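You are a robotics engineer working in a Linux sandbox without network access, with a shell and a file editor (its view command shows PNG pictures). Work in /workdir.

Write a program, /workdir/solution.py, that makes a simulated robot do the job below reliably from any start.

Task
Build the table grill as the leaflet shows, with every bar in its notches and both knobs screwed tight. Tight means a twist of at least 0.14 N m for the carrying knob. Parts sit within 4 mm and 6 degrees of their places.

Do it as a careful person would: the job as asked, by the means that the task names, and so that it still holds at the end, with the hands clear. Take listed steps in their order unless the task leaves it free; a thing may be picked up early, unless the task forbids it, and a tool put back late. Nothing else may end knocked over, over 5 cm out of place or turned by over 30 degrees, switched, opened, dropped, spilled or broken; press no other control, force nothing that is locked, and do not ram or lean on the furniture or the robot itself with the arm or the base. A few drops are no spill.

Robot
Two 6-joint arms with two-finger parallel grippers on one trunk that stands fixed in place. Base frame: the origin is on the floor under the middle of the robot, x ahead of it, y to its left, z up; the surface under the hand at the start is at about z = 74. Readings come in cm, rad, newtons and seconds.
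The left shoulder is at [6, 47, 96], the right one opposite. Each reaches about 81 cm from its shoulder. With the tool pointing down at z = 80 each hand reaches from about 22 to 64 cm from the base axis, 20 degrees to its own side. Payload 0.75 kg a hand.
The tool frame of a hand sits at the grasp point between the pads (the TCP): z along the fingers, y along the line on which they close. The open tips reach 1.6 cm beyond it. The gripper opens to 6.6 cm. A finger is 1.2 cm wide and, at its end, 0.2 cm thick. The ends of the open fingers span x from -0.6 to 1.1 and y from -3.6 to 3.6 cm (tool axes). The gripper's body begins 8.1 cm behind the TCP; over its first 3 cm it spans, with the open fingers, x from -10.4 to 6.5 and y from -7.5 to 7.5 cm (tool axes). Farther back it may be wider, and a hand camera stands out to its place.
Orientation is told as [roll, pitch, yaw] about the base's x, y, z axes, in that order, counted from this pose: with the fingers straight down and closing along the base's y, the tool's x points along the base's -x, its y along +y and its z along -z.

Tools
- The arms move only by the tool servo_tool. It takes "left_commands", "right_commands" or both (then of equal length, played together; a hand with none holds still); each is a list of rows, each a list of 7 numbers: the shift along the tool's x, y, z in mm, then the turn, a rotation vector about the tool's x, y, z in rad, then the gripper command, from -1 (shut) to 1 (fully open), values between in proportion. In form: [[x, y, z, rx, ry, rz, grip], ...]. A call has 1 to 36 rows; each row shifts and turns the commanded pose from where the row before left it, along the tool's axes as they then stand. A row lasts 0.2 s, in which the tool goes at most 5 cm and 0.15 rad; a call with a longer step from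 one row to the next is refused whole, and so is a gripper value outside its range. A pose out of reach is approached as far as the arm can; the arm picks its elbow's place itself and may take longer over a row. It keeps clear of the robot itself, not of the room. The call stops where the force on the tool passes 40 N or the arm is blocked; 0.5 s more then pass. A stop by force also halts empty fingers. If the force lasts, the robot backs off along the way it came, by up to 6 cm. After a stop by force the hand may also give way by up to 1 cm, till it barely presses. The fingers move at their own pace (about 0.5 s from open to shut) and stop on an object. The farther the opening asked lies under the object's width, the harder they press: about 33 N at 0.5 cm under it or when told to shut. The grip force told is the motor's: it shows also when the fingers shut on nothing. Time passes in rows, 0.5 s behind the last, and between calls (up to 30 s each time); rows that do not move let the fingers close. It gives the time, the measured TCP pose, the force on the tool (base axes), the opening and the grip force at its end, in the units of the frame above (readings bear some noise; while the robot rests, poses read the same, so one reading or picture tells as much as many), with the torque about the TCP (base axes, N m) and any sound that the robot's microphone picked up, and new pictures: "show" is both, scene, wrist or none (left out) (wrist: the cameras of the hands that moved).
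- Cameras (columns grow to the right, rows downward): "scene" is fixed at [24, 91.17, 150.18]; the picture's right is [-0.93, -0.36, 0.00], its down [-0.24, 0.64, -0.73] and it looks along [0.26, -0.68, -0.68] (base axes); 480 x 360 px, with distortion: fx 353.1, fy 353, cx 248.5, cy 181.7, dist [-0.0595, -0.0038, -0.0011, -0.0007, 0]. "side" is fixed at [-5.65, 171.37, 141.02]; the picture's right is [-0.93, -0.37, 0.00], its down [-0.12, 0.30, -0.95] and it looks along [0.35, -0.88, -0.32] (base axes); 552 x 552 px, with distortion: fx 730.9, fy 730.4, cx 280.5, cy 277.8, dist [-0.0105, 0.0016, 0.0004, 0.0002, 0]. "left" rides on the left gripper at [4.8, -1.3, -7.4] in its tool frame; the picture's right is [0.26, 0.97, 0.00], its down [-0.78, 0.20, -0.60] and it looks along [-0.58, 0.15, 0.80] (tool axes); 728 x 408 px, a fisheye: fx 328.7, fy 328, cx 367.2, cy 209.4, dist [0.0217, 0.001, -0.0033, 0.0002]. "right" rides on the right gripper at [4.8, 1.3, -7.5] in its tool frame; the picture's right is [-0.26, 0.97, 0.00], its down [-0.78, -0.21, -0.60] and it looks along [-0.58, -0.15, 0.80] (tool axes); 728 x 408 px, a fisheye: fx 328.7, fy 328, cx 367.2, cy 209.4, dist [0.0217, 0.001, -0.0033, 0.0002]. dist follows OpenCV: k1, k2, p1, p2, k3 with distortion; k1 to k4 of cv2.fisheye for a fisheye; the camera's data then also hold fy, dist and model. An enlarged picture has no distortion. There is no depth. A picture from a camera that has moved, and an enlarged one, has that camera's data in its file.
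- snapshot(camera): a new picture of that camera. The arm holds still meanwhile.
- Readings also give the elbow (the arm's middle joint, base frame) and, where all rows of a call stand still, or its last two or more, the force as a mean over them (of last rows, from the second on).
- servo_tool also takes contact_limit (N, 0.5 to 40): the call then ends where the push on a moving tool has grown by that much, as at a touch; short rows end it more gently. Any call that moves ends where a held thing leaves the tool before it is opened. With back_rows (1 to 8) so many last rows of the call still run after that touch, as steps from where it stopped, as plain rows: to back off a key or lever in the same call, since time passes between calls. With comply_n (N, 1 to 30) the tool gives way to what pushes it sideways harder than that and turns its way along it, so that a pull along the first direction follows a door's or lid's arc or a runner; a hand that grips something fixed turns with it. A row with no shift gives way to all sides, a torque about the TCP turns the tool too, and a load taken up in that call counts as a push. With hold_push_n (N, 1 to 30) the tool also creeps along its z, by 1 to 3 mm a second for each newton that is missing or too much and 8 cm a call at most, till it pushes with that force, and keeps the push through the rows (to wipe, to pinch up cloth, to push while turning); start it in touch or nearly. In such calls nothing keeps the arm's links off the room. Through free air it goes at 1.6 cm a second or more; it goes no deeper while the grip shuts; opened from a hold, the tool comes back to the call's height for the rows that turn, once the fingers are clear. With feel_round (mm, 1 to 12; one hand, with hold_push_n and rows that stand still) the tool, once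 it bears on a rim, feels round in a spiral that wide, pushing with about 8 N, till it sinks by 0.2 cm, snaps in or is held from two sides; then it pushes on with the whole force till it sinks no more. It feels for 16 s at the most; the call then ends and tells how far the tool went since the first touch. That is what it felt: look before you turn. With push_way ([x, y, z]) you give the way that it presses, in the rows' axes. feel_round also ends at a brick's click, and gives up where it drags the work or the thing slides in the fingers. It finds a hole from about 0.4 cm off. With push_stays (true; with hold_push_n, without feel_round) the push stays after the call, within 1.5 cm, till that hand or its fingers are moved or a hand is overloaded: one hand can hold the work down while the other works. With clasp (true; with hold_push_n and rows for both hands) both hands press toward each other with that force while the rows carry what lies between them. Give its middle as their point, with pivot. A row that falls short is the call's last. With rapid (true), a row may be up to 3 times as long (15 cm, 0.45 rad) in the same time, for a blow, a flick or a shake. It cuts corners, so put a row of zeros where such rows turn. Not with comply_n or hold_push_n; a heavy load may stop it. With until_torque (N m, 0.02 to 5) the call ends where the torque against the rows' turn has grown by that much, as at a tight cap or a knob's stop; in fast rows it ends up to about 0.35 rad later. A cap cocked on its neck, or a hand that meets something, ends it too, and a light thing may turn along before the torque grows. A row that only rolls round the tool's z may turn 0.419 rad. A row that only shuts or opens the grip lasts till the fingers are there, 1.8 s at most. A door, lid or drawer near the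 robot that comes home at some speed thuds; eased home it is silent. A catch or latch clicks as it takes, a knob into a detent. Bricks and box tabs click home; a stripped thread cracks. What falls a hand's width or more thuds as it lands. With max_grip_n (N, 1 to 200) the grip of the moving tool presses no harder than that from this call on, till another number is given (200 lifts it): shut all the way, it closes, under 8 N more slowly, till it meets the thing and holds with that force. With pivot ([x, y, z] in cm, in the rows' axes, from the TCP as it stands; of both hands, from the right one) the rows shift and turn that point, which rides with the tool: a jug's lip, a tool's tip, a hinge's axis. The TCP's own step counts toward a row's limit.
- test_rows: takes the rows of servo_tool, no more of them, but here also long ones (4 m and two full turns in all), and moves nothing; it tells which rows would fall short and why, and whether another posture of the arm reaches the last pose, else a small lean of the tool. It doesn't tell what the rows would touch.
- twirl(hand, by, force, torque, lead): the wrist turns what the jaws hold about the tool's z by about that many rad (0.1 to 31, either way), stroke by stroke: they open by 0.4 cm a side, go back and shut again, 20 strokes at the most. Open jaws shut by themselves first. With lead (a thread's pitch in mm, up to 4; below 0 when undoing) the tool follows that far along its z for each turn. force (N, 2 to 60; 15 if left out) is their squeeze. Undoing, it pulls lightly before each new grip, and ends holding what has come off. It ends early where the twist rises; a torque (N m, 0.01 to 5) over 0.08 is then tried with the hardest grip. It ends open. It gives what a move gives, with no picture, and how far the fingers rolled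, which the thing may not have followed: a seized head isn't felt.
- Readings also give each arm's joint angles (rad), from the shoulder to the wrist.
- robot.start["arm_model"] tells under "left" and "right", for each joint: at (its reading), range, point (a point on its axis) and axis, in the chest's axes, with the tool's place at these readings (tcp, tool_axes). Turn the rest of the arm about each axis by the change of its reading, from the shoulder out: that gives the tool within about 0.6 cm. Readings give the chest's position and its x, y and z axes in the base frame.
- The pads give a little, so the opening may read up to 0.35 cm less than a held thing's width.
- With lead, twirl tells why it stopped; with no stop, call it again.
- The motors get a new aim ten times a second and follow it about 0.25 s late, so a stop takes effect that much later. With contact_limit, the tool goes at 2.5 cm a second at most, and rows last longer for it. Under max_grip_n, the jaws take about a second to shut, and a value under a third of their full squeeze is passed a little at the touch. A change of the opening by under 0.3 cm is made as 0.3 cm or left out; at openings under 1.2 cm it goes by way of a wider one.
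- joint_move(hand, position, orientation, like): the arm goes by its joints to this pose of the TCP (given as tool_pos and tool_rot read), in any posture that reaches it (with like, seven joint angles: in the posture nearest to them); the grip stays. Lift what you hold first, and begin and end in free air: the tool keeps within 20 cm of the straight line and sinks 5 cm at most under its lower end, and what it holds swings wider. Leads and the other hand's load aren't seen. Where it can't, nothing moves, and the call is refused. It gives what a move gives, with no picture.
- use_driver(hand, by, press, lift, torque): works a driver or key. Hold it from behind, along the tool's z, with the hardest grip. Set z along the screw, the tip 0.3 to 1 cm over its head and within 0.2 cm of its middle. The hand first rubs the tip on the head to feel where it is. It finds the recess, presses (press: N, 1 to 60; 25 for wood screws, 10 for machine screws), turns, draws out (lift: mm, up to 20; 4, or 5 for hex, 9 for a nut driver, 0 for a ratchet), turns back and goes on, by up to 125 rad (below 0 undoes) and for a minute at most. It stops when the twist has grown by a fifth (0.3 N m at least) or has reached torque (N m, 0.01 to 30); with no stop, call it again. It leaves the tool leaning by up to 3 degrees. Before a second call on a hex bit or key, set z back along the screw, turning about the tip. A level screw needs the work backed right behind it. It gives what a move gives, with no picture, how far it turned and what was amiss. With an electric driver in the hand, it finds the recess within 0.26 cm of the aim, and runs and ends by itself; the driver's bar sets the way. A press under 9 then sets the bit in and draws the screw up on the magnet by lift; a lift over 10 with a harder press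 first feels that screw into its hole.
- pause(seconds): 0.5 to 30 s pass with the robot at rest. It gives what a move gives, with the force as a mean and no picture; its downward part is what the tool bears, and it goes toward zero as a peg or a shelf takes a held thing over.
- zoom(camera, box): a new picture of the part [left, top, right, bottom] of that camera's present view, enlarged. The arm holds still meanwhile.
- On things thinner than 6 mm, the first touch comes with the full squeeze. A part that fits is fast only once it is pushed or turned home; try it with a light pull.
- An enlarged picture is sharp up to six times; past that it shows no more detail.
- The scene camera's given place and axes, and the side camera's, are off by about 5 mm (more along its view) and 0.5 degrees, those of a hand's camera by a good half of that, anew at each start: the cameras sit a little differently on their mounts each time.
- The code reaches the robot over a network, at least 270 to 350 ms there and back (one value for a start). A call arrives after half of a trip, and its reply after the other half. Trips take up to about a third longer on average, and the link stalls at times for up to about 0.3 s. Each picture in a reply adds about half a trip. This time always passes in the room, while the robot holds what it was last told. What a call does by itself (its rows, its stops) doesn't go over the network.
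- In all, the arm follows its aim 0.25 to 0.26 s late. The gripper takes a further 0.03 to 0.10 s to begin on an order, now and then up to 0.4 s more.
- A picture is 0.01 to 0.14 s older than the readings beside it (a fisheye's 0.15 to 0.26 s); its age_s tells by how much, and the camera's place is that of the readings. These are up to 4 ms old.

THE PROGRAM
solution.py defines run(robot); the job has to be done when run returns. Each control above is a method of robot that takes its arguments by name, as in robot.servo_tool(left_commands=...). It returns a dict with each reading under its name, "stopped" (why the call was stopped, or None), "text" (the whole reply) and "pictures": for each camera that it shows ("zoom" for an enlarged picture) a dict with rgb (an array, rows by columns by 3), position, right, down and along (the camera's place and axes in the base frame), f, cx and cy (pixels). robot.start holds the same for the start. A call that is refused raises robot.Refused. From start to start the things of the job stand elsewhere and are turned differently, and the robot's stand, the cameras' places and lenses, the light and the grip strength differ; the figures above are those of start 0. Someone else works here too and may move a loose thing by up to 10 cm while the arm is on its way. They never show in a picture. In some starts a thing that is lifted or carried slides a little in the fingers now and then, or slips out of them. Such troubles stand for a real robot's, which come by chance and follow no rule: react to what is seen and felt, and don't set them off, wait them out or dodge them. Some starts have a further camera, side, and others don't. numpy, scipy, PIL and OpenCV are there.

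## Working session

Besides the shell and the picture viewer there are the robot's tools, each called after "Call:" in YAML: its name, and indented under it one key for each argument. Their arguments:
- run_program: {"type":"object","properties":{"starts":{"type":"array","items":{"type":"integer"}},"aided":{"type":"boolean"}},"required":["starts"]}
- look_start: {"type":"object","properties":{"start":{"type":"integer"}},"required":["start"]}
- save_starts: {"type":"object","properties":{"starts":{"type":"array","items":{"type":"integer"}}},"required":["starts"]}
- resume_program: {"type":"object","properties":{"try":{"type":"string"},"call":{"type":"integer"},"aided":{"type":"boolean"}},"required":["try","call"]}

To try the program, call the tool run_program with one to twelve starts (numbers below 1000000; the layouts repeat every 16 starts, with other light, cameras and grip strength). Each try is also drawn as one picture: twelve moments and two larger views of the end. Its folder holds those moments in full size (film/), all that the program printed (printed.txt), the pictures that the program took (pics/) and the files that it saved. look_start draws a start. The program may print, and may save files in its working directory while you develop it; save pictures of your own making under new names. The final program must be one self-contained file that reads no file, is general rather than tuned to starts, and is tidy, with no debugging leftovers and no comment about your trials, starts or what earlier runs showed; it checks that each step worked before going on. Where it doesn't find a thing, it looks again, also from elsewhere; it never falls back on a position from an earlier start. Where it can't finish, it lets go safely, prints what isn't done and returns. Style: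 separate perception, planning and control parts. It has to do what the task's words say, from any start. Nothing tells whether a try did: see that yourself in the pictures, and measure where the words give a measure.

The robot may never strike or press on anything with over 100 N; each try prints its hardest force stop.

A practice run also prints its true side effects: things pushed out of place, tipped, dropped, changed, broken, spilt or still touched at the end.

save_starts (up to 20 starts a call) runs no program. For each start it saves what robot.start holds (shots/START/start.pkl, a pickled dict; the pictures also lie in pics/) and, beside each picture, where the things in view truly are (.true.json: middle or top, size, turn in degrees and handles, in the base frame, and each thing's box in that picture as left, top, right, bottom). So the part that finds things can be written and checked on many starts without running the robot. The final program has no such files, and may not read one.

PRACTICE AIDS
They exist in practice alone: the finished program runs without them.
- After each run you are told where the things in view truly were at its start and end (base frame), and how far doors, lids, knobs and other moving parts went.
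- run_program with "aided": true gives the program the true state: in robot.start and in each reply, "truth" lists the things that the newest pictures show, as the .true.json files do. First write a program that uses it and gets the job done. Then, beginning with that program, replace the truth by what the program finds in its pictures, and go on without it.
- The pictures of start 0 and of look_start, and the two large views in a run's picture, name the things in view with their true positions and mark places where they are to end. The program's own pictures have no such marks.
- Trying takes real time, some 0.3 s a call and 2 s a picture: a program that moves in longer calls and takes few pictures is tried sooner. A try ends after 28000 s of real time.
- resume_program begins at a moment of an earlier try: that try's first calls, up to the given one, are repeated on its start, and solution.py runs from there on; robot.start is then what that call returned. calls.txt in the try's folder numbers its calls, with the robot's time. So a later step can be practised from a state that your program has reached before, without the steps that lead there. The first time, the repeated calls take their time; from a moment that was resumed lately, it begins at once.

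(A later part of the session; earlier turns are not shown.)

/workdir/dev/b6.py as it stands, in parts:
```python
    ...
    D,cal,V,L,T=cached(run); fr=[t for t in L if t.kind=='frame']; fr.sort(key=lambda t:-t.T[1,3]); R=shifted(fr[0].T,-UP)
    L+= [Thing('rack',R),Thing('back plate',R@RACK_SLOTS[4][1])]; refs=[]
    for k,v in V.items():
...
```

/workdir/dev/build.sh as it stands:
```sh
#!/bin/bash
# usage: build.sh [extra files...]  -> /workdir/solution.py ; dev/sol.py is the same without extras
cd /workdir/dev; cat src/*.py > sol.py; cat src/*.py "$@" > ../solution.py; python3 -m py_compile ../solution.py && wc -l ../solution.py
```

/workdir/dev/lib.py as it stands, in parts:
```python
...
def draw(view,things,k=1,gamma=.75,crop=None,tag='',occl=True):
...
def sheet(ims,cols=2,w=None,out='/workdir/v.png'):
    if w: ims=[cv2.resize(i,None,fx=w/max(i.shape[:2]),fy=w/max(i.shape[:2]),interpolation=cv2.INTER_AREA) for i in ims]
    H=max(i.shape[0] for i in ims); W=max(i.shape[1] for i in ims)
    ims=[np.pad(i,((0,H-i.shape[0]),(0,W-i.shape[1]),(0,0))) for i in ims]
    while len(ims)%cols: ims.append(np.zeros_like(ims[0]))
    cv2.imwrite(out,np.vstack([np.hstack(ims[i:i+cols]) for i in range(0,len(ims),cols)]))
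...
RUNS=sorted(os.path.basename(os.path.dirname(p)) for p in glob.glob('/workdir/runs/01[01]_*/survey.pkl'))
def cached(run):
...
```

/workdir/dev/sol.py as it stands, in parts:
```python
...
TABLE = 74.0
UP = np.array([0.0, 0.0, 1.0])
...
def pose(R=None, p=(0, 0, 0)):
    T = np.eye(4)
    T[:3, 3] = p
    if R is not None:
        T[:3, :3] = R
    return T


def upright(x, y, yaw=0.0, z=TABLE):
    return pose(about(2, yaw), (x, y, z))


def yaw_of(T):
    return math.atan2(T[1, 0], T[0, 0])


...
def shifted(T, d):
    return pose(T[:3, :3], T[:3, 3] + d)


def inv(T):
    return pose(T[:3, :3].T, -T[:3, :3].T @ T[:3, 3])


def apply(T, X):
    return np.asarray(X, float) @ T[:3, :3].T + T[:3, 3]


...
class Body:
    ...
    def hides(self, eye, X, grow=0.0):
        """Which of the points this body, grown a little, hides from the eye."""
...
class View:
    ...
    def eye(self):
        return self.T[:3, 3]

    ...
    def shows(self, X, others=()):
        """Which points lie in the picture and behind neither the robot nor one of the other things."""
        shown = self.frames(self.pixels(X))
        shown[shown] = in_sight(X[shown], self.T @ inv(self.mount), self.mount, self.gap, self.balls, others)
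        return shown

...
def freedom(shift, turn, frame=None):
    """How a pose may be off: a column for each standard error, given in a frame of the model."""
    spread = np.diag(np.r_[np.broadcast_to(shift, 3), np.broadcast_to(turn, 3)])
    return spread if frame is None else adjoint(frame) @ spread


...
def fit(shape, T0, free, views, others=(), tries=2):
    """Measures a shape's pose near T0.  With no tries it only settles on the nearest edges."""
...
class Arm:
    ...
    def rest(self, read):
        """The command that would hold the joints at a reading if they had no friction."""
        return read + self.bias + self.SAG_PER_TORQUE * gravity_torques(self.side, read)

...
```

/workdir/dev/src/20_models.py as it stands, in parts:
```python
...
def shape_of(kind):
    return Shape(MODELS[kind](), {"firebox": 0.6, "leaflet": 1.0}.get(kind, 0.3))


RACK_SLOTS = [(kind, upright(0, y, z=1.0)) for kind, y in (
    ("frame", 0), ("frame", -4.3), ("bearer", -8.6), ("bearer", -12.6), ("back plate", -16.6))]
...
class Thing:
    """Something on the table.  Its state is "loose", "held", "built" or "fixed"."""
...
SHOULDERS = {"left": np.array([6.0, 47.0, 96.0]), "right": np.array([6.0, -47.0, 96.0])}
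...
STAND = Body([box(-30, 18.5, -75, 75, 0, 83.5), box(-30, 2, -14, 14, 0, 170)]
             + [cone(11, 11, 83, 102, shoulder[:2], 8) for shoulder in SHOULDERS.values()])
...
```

View /workdir/v.png

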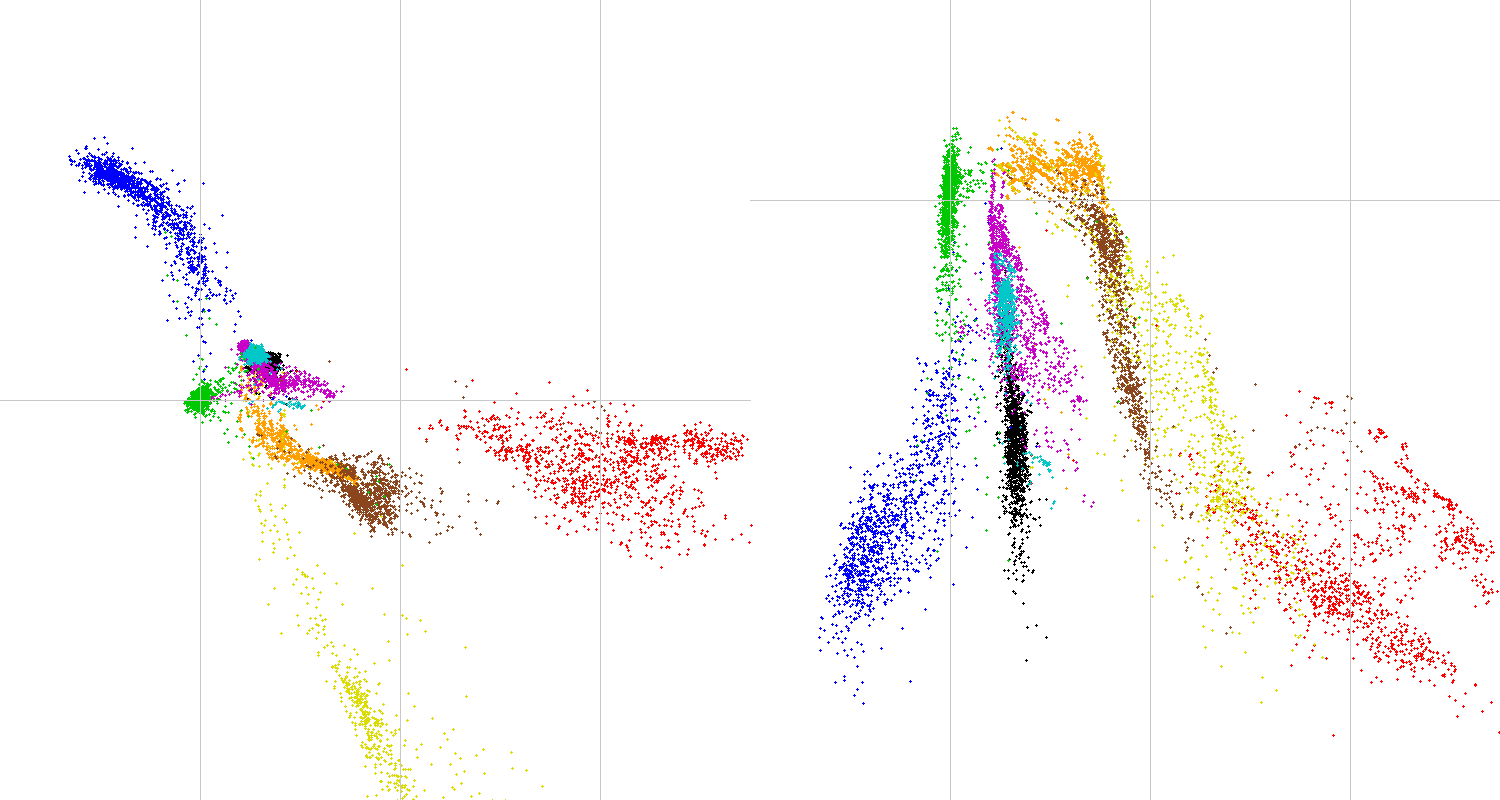

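```bash
cd /workdir/dev && export OMP_NUM_THREADS=1 && cat > src/40_detect.py <<'E'


# ======================================================================================
# Perception: finding things by their colours on a map of the table
# ======================================================================================

CELL = 0.35
MAP_X, MAP_Y = np.arange(14, 88, CELL), np.arange(-78, 76, CELL)

# Ranges of log(red / green), log(blue / green) and log(green), counted from the table's own.
COLOURS = {
    "table": ((-0.08, 0.07), (-0.08, 0.07), (-1.2, 9)),
    "dark": ((0.06, 0.27), (0.02, 0.22), (-9, -0.45)),
    "steel": ((0.07, 0.40), (-0.03, 0.22), (-1.0, 9)),
    "white": ((0.07, 0.27), (0.02, 0.22), (-0.3, 9)),
    "wood": ((0.09, 0.65), (-0.48, 0.03), (-1.2, 9)),
    "blue": ((-9, 0.1), (0.22, 9), (-9, 9)),
    "red": ((0.62, 9), (-0.55, 0.15), (-9, 9)),
    "brass": ((0.1, 9), (-9, -0.45), (-9, 9)),
}
COLOUR_OF = {"brick": "wood", "cup": "brass", "gutter": "steel", "frame": "red", "bearer": "steel", "bar": "blue",
             "back plate": "steel", "knob": "wood"}

# What the larger things look like from above: colour, height and rectangles (x0, x1, y0, y1).
PATCHES = {
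    "firebox": [("dark", 3.2, [(-12.4, 12.4, -7, 8.4), (-2, 2, -11, -7)])],
    "leaflet": [("white", 2.0, [(-21, 21, 1, 7)])],
    "rack": [("wood", 2.2, [(-2.8, 2.8, -18.7, 2.1)]), ("red", 6.5, [(-6, 6, -4.8, 0.5)])],
}


def patches(kind, rest):
    if kind in PATCHES:
        return PATCHES[kind]
    corners = apply(rest, shape_of(kind).corners)
    (x0, y0, _), (x1, y1, top) = corners.min(0), corners.max(0)
    trim = 0.3 if kind in ("cup", "knob") else 0.1
    return [(COLOUR_OF[kind], 0.85 * top, [(x0 + trim, x1 - trim, y0 + trim, y1 - trim)])]


def stencil(rectangles, yaw):
    """Weights that add up to one over the turned rectangles and to minus one in a band round them."""
    half = int((np.hypot(*np.abs(rectangles).reshape(-1, 2, 2).max((0, 2))) + 2) / CELL)
    x, y = np.mgrid[-half:half + 1, -half:half + 1] * CELL
    u, v = math.cos(yaw) * x + math.sin(yaw) * y, math.cos(yaw) * y - math.sin(yaw) * x
    outside = np.min([np.maximum(np.maximum(x0 - u, u - x1), np.maximum(y0 - v, v - y1))
                      for x0, x1, y0, y1 in rectangles], 0)
    inner, band = np.clip(0.5 - outside / CELL, 0, 1), np.clip(1.5 - np.abs(outside - 0.95) / CELL, 0, 1)
    return (inner / inner.sum() - 0.7 * band / band.sum()).astype("f4")


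class Chart:
    """Some views laid over the table, with all that is already known painted out of them."""
    GRAIN = 4

    def __init__(self, views, known):
        self.views, self.known, self.ends, self.open, self.hues = views, [], [], [], []
        for view in views:
            pixels = np.stack(np.meshgrid(*[np.arange(self.GRAIN / 2, n, self.GRAIN) - 0.5 for n in view.size]), -1)
            rays = view.rays(pixels.reshape(-1, 2))
            ends = view.eye + rays * ((view.eye[2] - TABLE) / np.maximum(-rays[:, 2], 0.2))[:, None]
            shown = view.shows(ends) & ~STAND.hides(view.eye, ends) & (rays[:, 2] < -0.2)
            self.ends.append(ends)
            self.open.append(cv2.erode(shown.reshape(pixels.shape[:2]).astype("u1"), np.ones((5, 5))))
            logs = np.log(cv2.GaussianBlur(view.rgb.astype("f4"), (0, 0), 0.8) + 8)
            hues = logs - logs[..., 1:2] * np.float32([1, 0, 1])
            self.hues.append(hues[..., [0, 2, 1]])
        for side in SHOULDERS:
            self.count_from_table([i for i, view in enumerate(views) if view.side == side])
        for thing in known:
            self.paint_out(thing)

    def count_from_table(self, indices):
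        """Takes the table's green, as this camera sees it, for the zero of the hues."""
        if indices:
            half = self.GRAIN // 2
            hues = np.concatenate([self.hues[i][half::self.GRAIN, half::self.GRAIN][self.open[i] > 0] for i in indices])
            green = hues[(hues[:, 0] + 0.6 * hues[:, 1] < -0.1) & (hues[:, 0] < 0) & (hues[:, 2] > 4.3)]
            for i in indices:
                self.hues[i] = self.hues[i] - (np.median(green, 0) if len(green) else np.float32([-0.15, -0.12, 5.3]))

    def paint_out(self, thing):
        self.known.append(thing)
        back = inv(thing.T)
        for view, ends, mask in zip(self.views, self.ends, self.open):
            mask[thing.shape.hides(apply(back, view.eye), apply(back, ends), 0.25).reshape(mask.shape)] = 0

    def evidence(self, colour, height):
        """For each cell at this height, from 1 where it has the colour to -1 where it has not."""
        cells = np.stack(np.meshgrid(MAP_X, MAP_Y, [TABLE + height], indexing="ij"), -1)[:, :, 0].astype("f4")
        low, high = np.float32(COLOURS[colour]).T
        total, weights = 0.0, 0.03
        for view, hues, mask in zip(self.views, self.hues, self.open):
            at = view.pixels(cells).astype("f4")
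            seen = cv2.remap(hues, at, None, cv2.INTER_LINEAR)
            match = np.clip(0.5 + np.minimum(seen - low, high - seen) / np.float32([0.05, 0.05, 0.3]), 0, 1).prod(2)
            steep = (view.eye[2] - TABLE - height) / np.linalg.norm(cells - view.eye, axis=2)
            weight = cv2.remap(mask, (at + 0.5) / self.GRAIN - 0.5, None, cv2.INTER_NEAREST) * steep ** 4
            total, weights = total + weight * (2 * match - 1), weights + weight
        return (total / weights).astype("f4")

    def candidates(self, kind, rest, count):
        """The poses, with their scores, at which the map looks most like this kind of thing."""
        layers = [(self.evidence(colour, height), rectangles) for colour, height, rectangles in patches(kind, rest)]
        radius = shape_of(kind).radius
        yaws = np.arange(0, 2 * np.pi if kind in PATCHES else np.pi, min(0.4, 0.6 / radius))
        best, turn = np.full(layers[0][0].shape, -9, "f4"), np.zeros(layers[0][0].shape)
        for yaw in yaws:
            score = sum(cv2.filter2D(layer, -1, stencil(rectangles, yaw), borderType=cv2.BORDER_CONSTANT)
                        for layer, rectangles in layers) / (1.7 * len(layers))
            best, turn = np.maximum(best, score), np.where(score > best, yaw, turn)
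        i, j = np.nonzero(best == ndimage.maximum_filter(best, 7))
        return [(best[i[n], j[n]], upright(MAP_X[i[n]], MAP_Y[j[n]], turn[i[n], j[n]]) @ rest)
                for n in np.argsort(-best[i, j])[:count]]

    def measure(self, kind, T, slack=0.5):
        """Fits a thing to the two views that show most of it; returns the better fit."""
        shape = shape_of(kind)
        points = apply(T, shape.points[::1 + len(shape.points) // 60])
        worth = [view.shows(points, self.known).mean() ** 2 / np.linalg.norm(view.eye - points.mean(0)) for view in self.views]
        fits = [fit(shape, T, resting_freedom(kind, T, slack), [self.views[i]], self.known) for i in np.argsort(worth)[-2:]]
        return max(fits, key=lambda seen: seen.share * min(1.0, seen.count / 40))

    def table(self):
        """For each cell, how far it lies inside the table's outline."""
        labels, count = ndimage.label(self.evidence("table", 0.0) > 0.3)
        sizes = np.bincount(labels.ravel())
        cells = np.argwhere((labels > 0) & (sizes[labels] > 300))
        outline = cv2.fillConvexPoly(np.zeros(labels.shape, "u1"), cv2.convexHull(cells[:, ::-1].astype("i4")), 1)
        return ndimage.distance_transform_edt(np.pad(outline, 1))[1:-1, 1:-1] * CELL


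def resting_freedom(kind, T, slack):
    """A resting thing may be off in the table's plane; the camera's error adds a little in the rest."""
    middle = pose(T[:3, :3].T, shape_of(kind).centre)
    return freedom([slack, slack, 0.15], [0.005, 0.005, slack / max(shape_of(kind).radius, 5.0)], middle)


def laid_down(T, rest, z=TABLE):
    """The nearest pose in which a thing rests in the given way."""
    flat = T @ inv(rest)
    return upright(flat[0, 3], flat[1, 3], yaw_of(flat), z) @ rest
E
./build.sh; cat > d1.py <<'E'
from lib import *
I=np.eye(4)
for run in (sys.argv[1:] or RUNS):
    D,cal,V,L,T=cached(run); t0=time.time(); fr=sorted([t for t in L if t.kind=='frame'],key=lambda t:-t.T[1,3]); L.append(Thing('rack',shifted(fr[0].T,-UP)))
    ch=Chart(list(V.values()),[]); print('==',run,'%.1f'%(time.time()-t0)); found=[]
    for kind,n in (('firebox',1),('leaflet',1),('rack',1),('brick',3),('bar',6),('cup',1),('knob',2),('gutter',1)):
        t0=time.time(); C=ch.candidates(kind,I,n+2); out=[]
        for i,(s,T) in enumerate(C):
            f=ch.measure(kind,T,1. if kind in PATCHES else .5); tr=[t for t in L if t.kind==kind]
            e=min([np.linalg.norm(t.T[:2,3]-f.T[:2,3]) for t in tr]) if tr else -1
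            out.append('%s%.2f/%.2f/%s'%('| '*(i==n),s,f.share,'%.1f'%e if tr else '(%.0f,%.0f)'%tuple(f.T[:2,3])))
            if i<n:
                found.append(Thing(kind,laid_down(f.T,I)))
                if kind=='rack': found+=[Thing(k,found[-1].T@S) for k,S in RACK_SLOTS]
        for t in found:
            if t not in ch.known: ch.paint_out(t)
        print('%-8s'%kind,*out,'%.1fs'%(time.time()-t0))
sheet([draw(V[k],found,tag=k) for k in V if k[0]=='S'],3,600)
E
python3 d1.py 011_start16 011_start24
```

```text
1153 ../solution.py
== 011_start16 0.8
firebox  0.76/0.63/0.4 | 0.12/0.24/68.4 0.11/0.24/82.0 2.6s
leaflet  0.52/0.72/(73,7) | 0.52/0.30/(78,8) 0.28/0.58/(80,11) 1.7s
rack     0.30/0.57/0.4 | 0.30/0.57/0.4 0.25/0.28/50.4 2.4s
brick    0.91/0.99/0.5 0.90/0.98/0.3 0.71/0.90/0.2 | 0.45/0.48/32.0 0.44/0.45/18.2 0.8s
bar      0.92/0.47/0.3 0.92/0.62/0.2 0.91/0.65/0.3 0.90/0.58/0.4 0.89/0.61/0.5 0.85/0.70/0.5 | 0.55/0.48/5.9 0.22/0.71/12.5 1.4s
cup      0.81/0.54/0.4 | 0.30/0.34/35.1 0.27/0.43/7.6 0.6s
knob     0.95/0.86/(36,-18) 0.86/0.82/(59,22) | 0.58/0.23/(83,-66) 0.57/0.41/(83,-62) 0.6s
gutter   0.95/0.60/0.5 | 0.28/0.49/70.0 0.28/0.36/92.2 0.9s
== 011_start24 0.7
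firebox  0.80/0.65/0.3 | 0.13/0.10/45.5 0.13/0.11/42.3 2.2s
leaflet  0.51/0.61/(63,-8) | 0.50/0.35/(70,-9) 0.28/0.37/(79,-6) 1.6s
rack     0.31/0.59/0.3 | 0.28/0.31/96.1 0.26/0.33/99.9 2.3s
brick    0.90/0.98/0.4 0.88/0.83/0.4 0.60/0.90/0.3 | 0.46/0.30/53.0 0.45/0.44/41.3 0.8s
bar      0.94/0.74/0.3 0.89/0.60/0.4 0.89/0.69/0.2 0.87/0.56/0.3 0.87/0.55/0.3 0.84/0.62/0.3 | 0.22/0.42/2.3 0.22/0.70/5.9 1.3s
cup      0.73/0.54/0.4 | 0.29/0.57/38.8 0.27/0.54/6.8 0.5s
knob     0.95/0.84/(28,-15) 0.91/0.82/(24,6) | 0.64/0.33/(71,55) 0.63/0.38/(75,64) 0.6s
gutter   0.93/0.79/0.5 | 0.64/0.30/140.2 0.60/0.40/139.0 0.8s
```

```bash
cd /workdir/dev && export OMP_NUM_THREADS=1 && cat > d2.py <<'E'
from lib import *
ims=[]
for run in ('011_start16','011_start24'):
    D,cal,V,L,T=cached(run); ch=Chart(list(V.values()),[t for t in L if t.kind=='firebox'])
    for c,h in (('table',0),('wood',2.2),('red',4),('red',7),('steel',3.2)):
        e=ch.evidence(c,h)[::-1,::-1]; im=cv2.cvtColor((127+127*e).astype('u1'),cv2.COLOR_GRAY2BGR); cv2.putText(im,f'{c} {h}',(3,14),0,.5,(0,255,255)); ims.append(im)
    ims.append(cv2.cvtColor(np.clip(ch.table()[::-1,::-1]*30,0,255).astype('u1'),cv2.COLOR_GRAY2BGR))
sheet(ims,3)
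E
python3 d2.py
```

```text
(no output)
```

View /workdir/v.png

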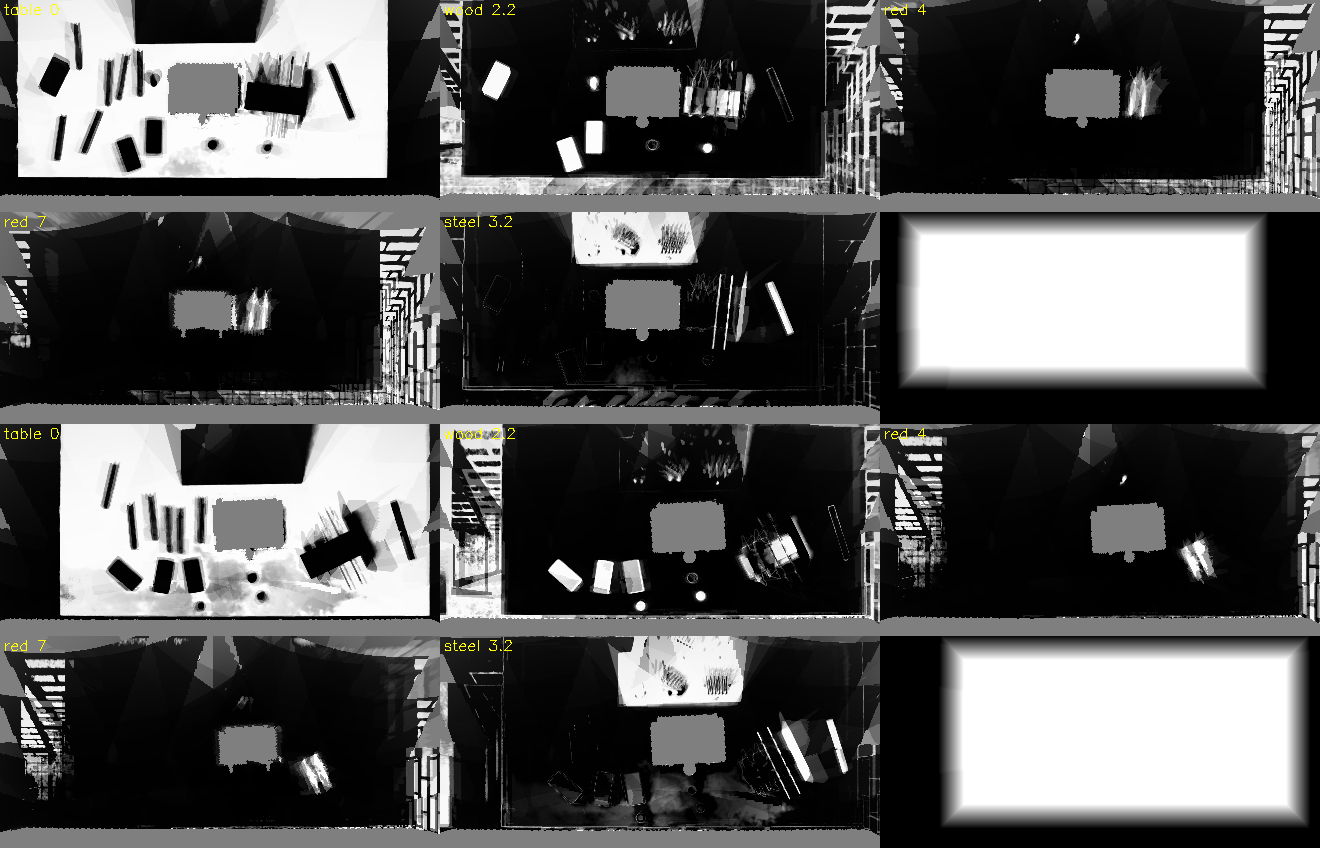

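```bash
cd /workdir/dev && export OMP_NUM_THREADS=1 && python3 - <<'E'
s=open('src/40_detect.py').read()
s=s.replace("""    "rack": [("wood", 2.2, [(-2.8, 2.8, -18.7, 2.1)]), ("red", 6.5, [(-6, 6, -4.8, 0.5)])],""",
"""    "rack": [("other", 0.5, [(-4.5, 4.5, -19.4, 2.1)]), ("wood", 2.2, [(-2.8, 2.8, -18.7, 2.1)]),
             ("red", 4.5, [(-6, 6, -4.8, 0.5)])],""")
s=s.replace("""    def __init__(self, views, known):
        self.views, self.known, self.ends, self.open, self.hues = views, [], [], [], []
""","""    def __init__(self, views, known, table=None):
        self.views, self.known, self.ends, self.open, self.hues = views, [], [], [], []
""")
s=s.replace("""            self.open.append(cv2.erode(shown.reshape(pixels.shape[:2]).astype("u1"), np.ones((5, 5))))
""","""            glare = cv2.resize((view.rgb[..., 1] > 243).astype("f4"), pixels.shape[1::-1], interpolation=cv2.INTER_AREA)
            self.open.append(cv2.erode(shown.reshape(glare.shape).astype("f4"), np.ones((5, 5))) * (1 - 0.7 * glare))
""")
s=s.replace("[self.open[i] > 0] for i","[self.open[i] > 0.5] for i")
s=s.replace("""        for thing in known:
            self.paint_out(thing)
""","""        self.table = self.outline() if table is None else table
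        for thing in known:
            self.paint_out(thing)
""")
s=s.replace("""        cells = np.stack(np.meshgrid(MAP_X""","""        if colour == "other":
            return -self.evidence("table", height)
        cells = np.stack(np.meshgrid(MAP_X""")
s=s.replace("""        layers = [(self.evidence(colour, height), rectangles) for colour, height, rectangles in patches(kind, rest)]""",
"""        layers = [(np.where(self.table > 0, self.evidence(colour, height), np.float32(-1)), rectangles)
                  for colour, height, rectangles in patches(kind, rest)]""")
s=s.replace("""    def table(self):
        \"\"\"For each cell, how far it lies inside the table's outline.\"\"\"
        labels, count = ndimage.label(self.evidence("table", 0.0) > 0.3)
        sizes = np.bincount(labels.ravel())
        cells = np.argwhere((labels > 0) & (sizes[labels] > 300))""","""    def outline(self):
        \"\"\"For each cell, how far it lies inside the table's outline.\"\"\"
        labels = ndimage.label(ndimage.binary_opening(self.evidence("table", 0.0) > 0.1, iterations=2))[0]
        sizes = np.bincount(labels.ravel())
        cells = np.argwhere((labels > 0) & (sizes[labels] >= 0.1 * sizes[1:].max()))""")
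open('src/40_detect.py','w').write(s)
E
./build.sh; sed -i "s/print('==',run,'%.1f'%(time.time()-t0))/i,j=np.nonzero(ch.table); print('==',run,'table',MAP_X[[i.min(),i.max()]],MAP_Y[[j.min(),j.max()]])/; s/ch.candidates(kind,I,n+2)/ch.candidates(kind,I,n+1)/; s/,\*out,'%.1fs'%(time.time()-t0))/,*out,end='; ' if kind not in ('brick','gutter') else '\\\\n')/; s/'%-8s'%kind/kind/" d1.py; (python3 d1.py $(ls ../runs | grep '^01[01]' | head -7) > /tmp/a.txt & python3 d1.py $(ls ../runs | grep '^01[01]' | tail -7) > /tmp/b.txt; wait); cat /tmp/a.txt /tmp/b.txt
```

```text
1159 ../solution.py
== 010_start3 table [19.25 87.5 ] [-65.05  64.45]
firebox 0.78/0.67/0.4 | 0.00/0.31/89.1; leaflet 0.49/0.29/(68,-1) | 0.49/0.93/(63,-1); rack 0.38/0.61/0.4 | 0.30/0.56/4.0; brick 0.90/0.98/0.5 0.88/0.99/0.2 0.81/0.97/0.3 | 0.49/0.39/66.0
bar 0.94/0.66/0.3 0.93/0.61/0.8 0.90/0.66/0.3 0.89/0.54/0.6 0.76/0.56/0.4 0.26/0.58/31.4 | 0.23/0.33/9.4; cup 0.74/0.63/0.2 | 0.30/0.34/34.2; knob 0.95/0.98/(24,3) 0.94/0.98/(29,-21) | 0.69/0.45/(77,11); gutter 0.95/0.75/0.5 | 0.46/0.36/65.4
== 010_start4 table [26.25 87.85] [-69.25  59.9 ]
firebox 0.72/0.62/0.2 | 0.00/0.21/83.7; leaflet 0.45/0.77/(70,-11) | 0.45/0.30/(75,-10); rack 0.38/0.61/0.5 | 0.32/0.61/0.5; brick 0.95/0.89/0.2 0.91/0.99/0.2 0.89/0.95/0.1 | 0.30/0.43/63.4
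bar 0.93/0.57/0.1 0.93/0.70/0.1 0.90/0.55/0.4 0.90/0.73/0.4 0.90/0.73/0.2 0.89/0.48/0.2 | 0.21/0.61/5.0; cup 0.86/0.57/0.2 | 0.27/0.31/36.3; knob 0.96/0.86/(33,-4) 0.95/0.85/(34,-11) | 0.60/0.17/(74,-68); gutter 0.95/0.64/0.3 | 0.28/0.33/86.3
== 011_start16 table [25.9  87.85] [-59.8   70.05]
firebox 0.76/0.63/0.4 | 0.03/0.31/24.5; leaflet 0.52/0.72/(73,7) | 0.52/0.30/(78,8); rack 0.45/0.57/0.4 | 0.30/0.47/3.8; brick 0.91/0.99/0.5 0.90/0.98/0.3 0.71/0.90/0.2 | 0.28/0.33/55.0
bar 0.92/0.47/0.3 0.92/0.62/0.2 0.91/0.65/0.3 0.90/0.58/0.4 0.89/0.61/0.5 0.85/0.70/0.5 | 0.55/0.48/5.9; cup 0.83/0.54/0.4 | 0.30/0.34/35.1; knob 0.95/0.86/(36,-18) 0.86/0.80/(59,22) | 0.69/0.31/(40,69); gutter 0.95/0.60/0.5 | 0.28/0.49/70.0
== 011_start17 table [19.6  87.85] [-69.95  59.55]
firebox 0.77/0.63/0.2 | 0.00/0.10/87.3; leaflet 0.48/0.43/(66,2) | 0.48/0.97/(60,3); rack 0.38/0.62/0.1 | 0.33/0.32/44.9; brick 0.91/0.98/0.5 0.90/0.97/0.1 0.86/0.88/0.3 | 0.55/0.33/50.4
bar 0.94/0.58/0.5 0.92/0.75/0.7 0.88/0.71/0.5 0.84/0.80/0.4 0.69/0.72/0.5 0.54/0.60/0.4 | 0.21/0.75/31.3; cup 0.63/0.62/0.1 | 0.27/0.50/25.8; knob 0.94/0.88/(28,-15) 0.92/0.96/(24,-35) | 0.64/0.27/(76,-69); gutter 0.96/0.58/0.5 | 0.47/0.33/42.1
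== 011_start18 table [21.   87.85] [-69.6  59.9]
firebox 0.74/0.63/0.1 | 0.00/0.12/89.7; leaflet 0.47/0.67/(64,4) | 0.46/0.37/(71,4); rack 0.35/0.51/0.1 | 0.29/0.55/4.0; brick 0.92/0.93/0.2 0.89/0.99/0.4 0.84/0.89/0.2 | 0.50/0.46/4.3
bar 0.92/0.64/0.3 0.92/0.55/0.2 0.90/0.62/0.2 0.90/0.73/0.2 0.87/0.71/0.2 0.82/0.76/0.3 | 0.22/0.94/30.2; cup 0.61/0.55/0.4 | 0.32/0.45/51.0; knob 0.95/0.88/(34,-3) 0.90/0.83/(30,-23) | 0.70/0.30/(79,-68); gutter 0.96/0.68/0.4 | 0.29/0.45/66.1
== 011_start19 table [19.25 87.85] [-65.05  64.45]
firebox 0.77/0.66/0.3 | 0.01/0.31/25.7; leaflet 0.51/0.31/(68,-2) | 0.51/0.92/(63,-1); rack 0.38/0.57/0.1 | 0.30/0.51/4.0; brick 0.88/0.99/0.5 0.84/0.99/0.2 0.79/0.97/0.3 | 0.49/0.43/66.7
bar 0.92/0.55/0.6 0.90/0.71/0.4 0.88/0.63/0.8 0.87/0.69/0.4 0.70/0.57/0.4 0.25/0.50/30.9 | 0.21/0.57/14.3; cup 0.71/0.56/0.1 | 0.30/0.39/34.6; knob 0.96/0.99/(24,3) 0.93/0.81/(29,-21) | 0.64/0.51/(78,12); gutter 0.96/0.75/0.5 | 0.45/0.39/65.7
== 011_start21 table [26.25 87.85] [-64.35  65.15]
firebox 0.73/0.60/0.4 | 0.02/0.28/32.6; leaflet 0.50/0.19/(77,7) | 0.50/0.63/(72,7); rack 0.45/0.58/0.5 | 0.27/0.54/3.9; brick 0.90/0.96/0.3 0.90/0.92/0.1 0.86/0.96/0.3 | 0.28/0.31/57.0
bar 0.89/0.69/0.2 0.88/0.57/0.0 0.87/0.69/0.2 0.84/0.58/0.2 0.42/0.31/1.3 0.39/0.66/0.4 | 0.27/0.40/9.7; cup 0.71/0.49/0.5 | 0.30/0.32/39.1; knob 0.95/0.87/(40,-4) 0.95/0.81/(41,9) | 0.57/0.36/(80,-63); gutter 0.83/0.65/0.5 | 0.31/0.69/74.3
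== 011_start23 table [19.25 87.5 ] [-59.45  70.4 ]
firebox 0.82/0.66/0.2 | 0.00/0.30/94.6; leaflet 0.51/0.13/(65,-4) | 0.51/1.00/(61,-6); rack 0.37/0.46/0.2 | 0.32/0.31/3.7; brick 0.88/0.92/0.4 0.86/0.99/0.3 0.85/0.95/0.4 | 0.44/0.47/4.0
bar 0.94/0.59/0.3 0.91/0.62/0.3 0.91/0.58/0.4 0.91/0.65/0.4 0.90/0.71/0.3 0.88/0.70/0.5 | 0.54/0.45/5.2; cup 0.52/0.52/0.3 | 0.27/0.53/15.2; knob 0.91/0.97/(22,10) 0.80/0.83/(21,-3) | 0.71/0.27/(34,69); gutter 0.96/0.71/0.4 | 0.34/0.56/66.3
== 011_start24 table [20.65 87.85] [-74.5  55. ]
firebox 0.79/0.65/0.3 | 0.02/0.25/38.0; leaflet 0.51/0.61/(63,-8) | 0.50/0.35/(70,-9); rack 0.38/0.59/0.3 | 0.33/0.53/4.0; brick 0.93/0.98/0.4 0.90/0.83/0.4 0.77/0.90/0.3 | 0.36/0.71/60.3
bar 0.95/0.74/0.3 0.89/0.60/0.4 0.89/0.69/0.2 0.88/0.56/0.3 0.87/0.55/0.3 0.85/0.62/0.3 | 0.22/0.42/2.3; cup 0.78/0.54/0.4 | 0.29/0.57/38.8; knob 0.94/0.84/(28,-15) 0.91/0.82/(24,6) | 0.63/0.19/(80,-74); gutter 0.93/0.79/0.5 | 0.28/0.40/102.6
== 011_start25 table [21.35 87.85] [-69.6  59.9]
firebox 0.76/0.63/0.4 | 0.02/0.32/22.2; leaflet 0.51/0.33/(75,-1) | 0.51/0.93/(69,-1); rack 0.36/0.62/0.3 | 0.29/0.56/4.5; brick 0.95/0.95/0.1 0.91/0.99/0.1 0.89/0.95/0.2 | 0.53/0.36/65.5
bar 0.94/0.61/0.0 0.90/0.63/0.3 0.90/0.71/0.1 0.89/0.61/0.1 0.82/0.61/0.2 0.77/0.48/0.3 | 0.31/0.33/6.0; cup 0.80/0.47/0.3 | 0.29/0.28/49.0; knob 0.94/0.80/(34,-18) 0.94/0.76/(40,-23) | 0.73/0.28/(80,-68); gutter 0.95/0.68/0.4 | 0.38/0.53/32.7
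== 011_start26 table [20.65 87.85] [-69.95  59.2 ]
firebox 0.75/0.61/0.6 | 0.00/0.12/86.6; leaflet 0.52/0.42/(71,-1) | 0.52/0.91/(66,-2); rack 0.38/0.64/0.5 | 0.28/0.55/4.5; brick 0.90/0.81/0.5 0.89/0.80/0.3 0.85/0.96/0.4 | 0.42/0.23/3.8
bar 0.94/0.75/0.4 0.94/0.65/0.7 0.93/0.56/0.6 0.89/0.62/0.4 0.60/0.41/4.8 0.58/0.80/0.5 | 0.51/0.62/0.4; cup 0.82/0.62/0.5 | 0.32/0.44/35.2; knob 0.95/0.75/(38,-18) 0.94/0.87/(26,1) | 0.65/0.27/(79,-69); gutter 0.97/0.70/0.8 | 0.42/0.48/77.5
== 011_start27 table [26.25 87.85] [-74.85  54.3 ]
firebox 0.77/0.62/0.6 | 0.05/0.23/35.5; leaflet 0.52/0.22/(76,-0) | 0.52/0.95/(73,-3); rack 0.38/0.56/0.4 | 0.32/0.56/0.4; brick 0.87/0.99/0.6 0.85/0.98/0.6 0.84/0.99/0.5 | 0.49/0.21/4.0
bar 0.92/0.65/0.9 0.88/0.60/0.8 0.85/0.41/0.8 0.46/0.68/0.7 0.35/0.46/0.4 0.34/0.36/6.2 | 0.21/0.86/29.9; cup 0.78/0.64/0.5 | 0.30/0.41/60.4; knob 0.95/0.88/(38,-6) 0.94/0.86/(34,-29) | 0.69/0.21/(83,-74); gutter 0.91/0.77/0.3 | 0.45/0.47/43.1
== 011_start30 table [25.55 87.85] [-59.1  70.4]
firebox 0.74/0.67/0.5 | 0.01/0.26/64.8; leaflet 0.49/0.32/(78,16) | 0.49/0.71/(72,15); rack 0.38/0.57/0.6 | 0.30/0.48/3.4; brick 0.93/0.98/0.6 0.91/0.96/0.8 0.88/0.97/0.5 | 0.50/0.77/55.3
bar 0.90/0.65/0.9 0.87/0.60/0.8 0.86/0.79/0.6 0.82/0.54/0.7 0.77/0.63/0.6 0.70/0.65/0.8 | 0.22/0.65/30.1; cup 0.80/0.69/0.3 | 0.26/0.45/24.2; knob 0.94/0.86/(40,8) 0.94/0.83/(41,-1) | 0.73/0.33/(39,69); gutter 0.92/0.75/0.9 | 0.31/0.35/44.0
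== 011_start31 table [21.   87.85] [-64.7  64.8]
firebox 0.73/0.59/0.2 | 0.00/0.26/91.5; leaflet 0.41/0.99/(61,-12) | 0.41/0.29/(65,-12); rack 0.39/0.62/0.3 | 0.34/0.62/0.3; brick 0.91/0.98/0.2 0.91/0.99/0.2 0.89/0.82/0.3 | 0.51/0.21/75.3
bar 0.93/0.50/0.3 0.93/0.70/0.3 0.91/0.57/0.2 0.90/0.53/0.3 0.88/0.59/0.2 0.86/0.52/0.2 | 0.25/0.23/6.1; cup 0.67/0.52/0.1 | 0.25/0.58/19.5; knob 0.95/0.86/(28,-7) 0.92/0.81/(31,-21) | 0.60/0.24/(80,63); gutter 0.94/0.65/0.6 | 0.28/0.46/90.7
```

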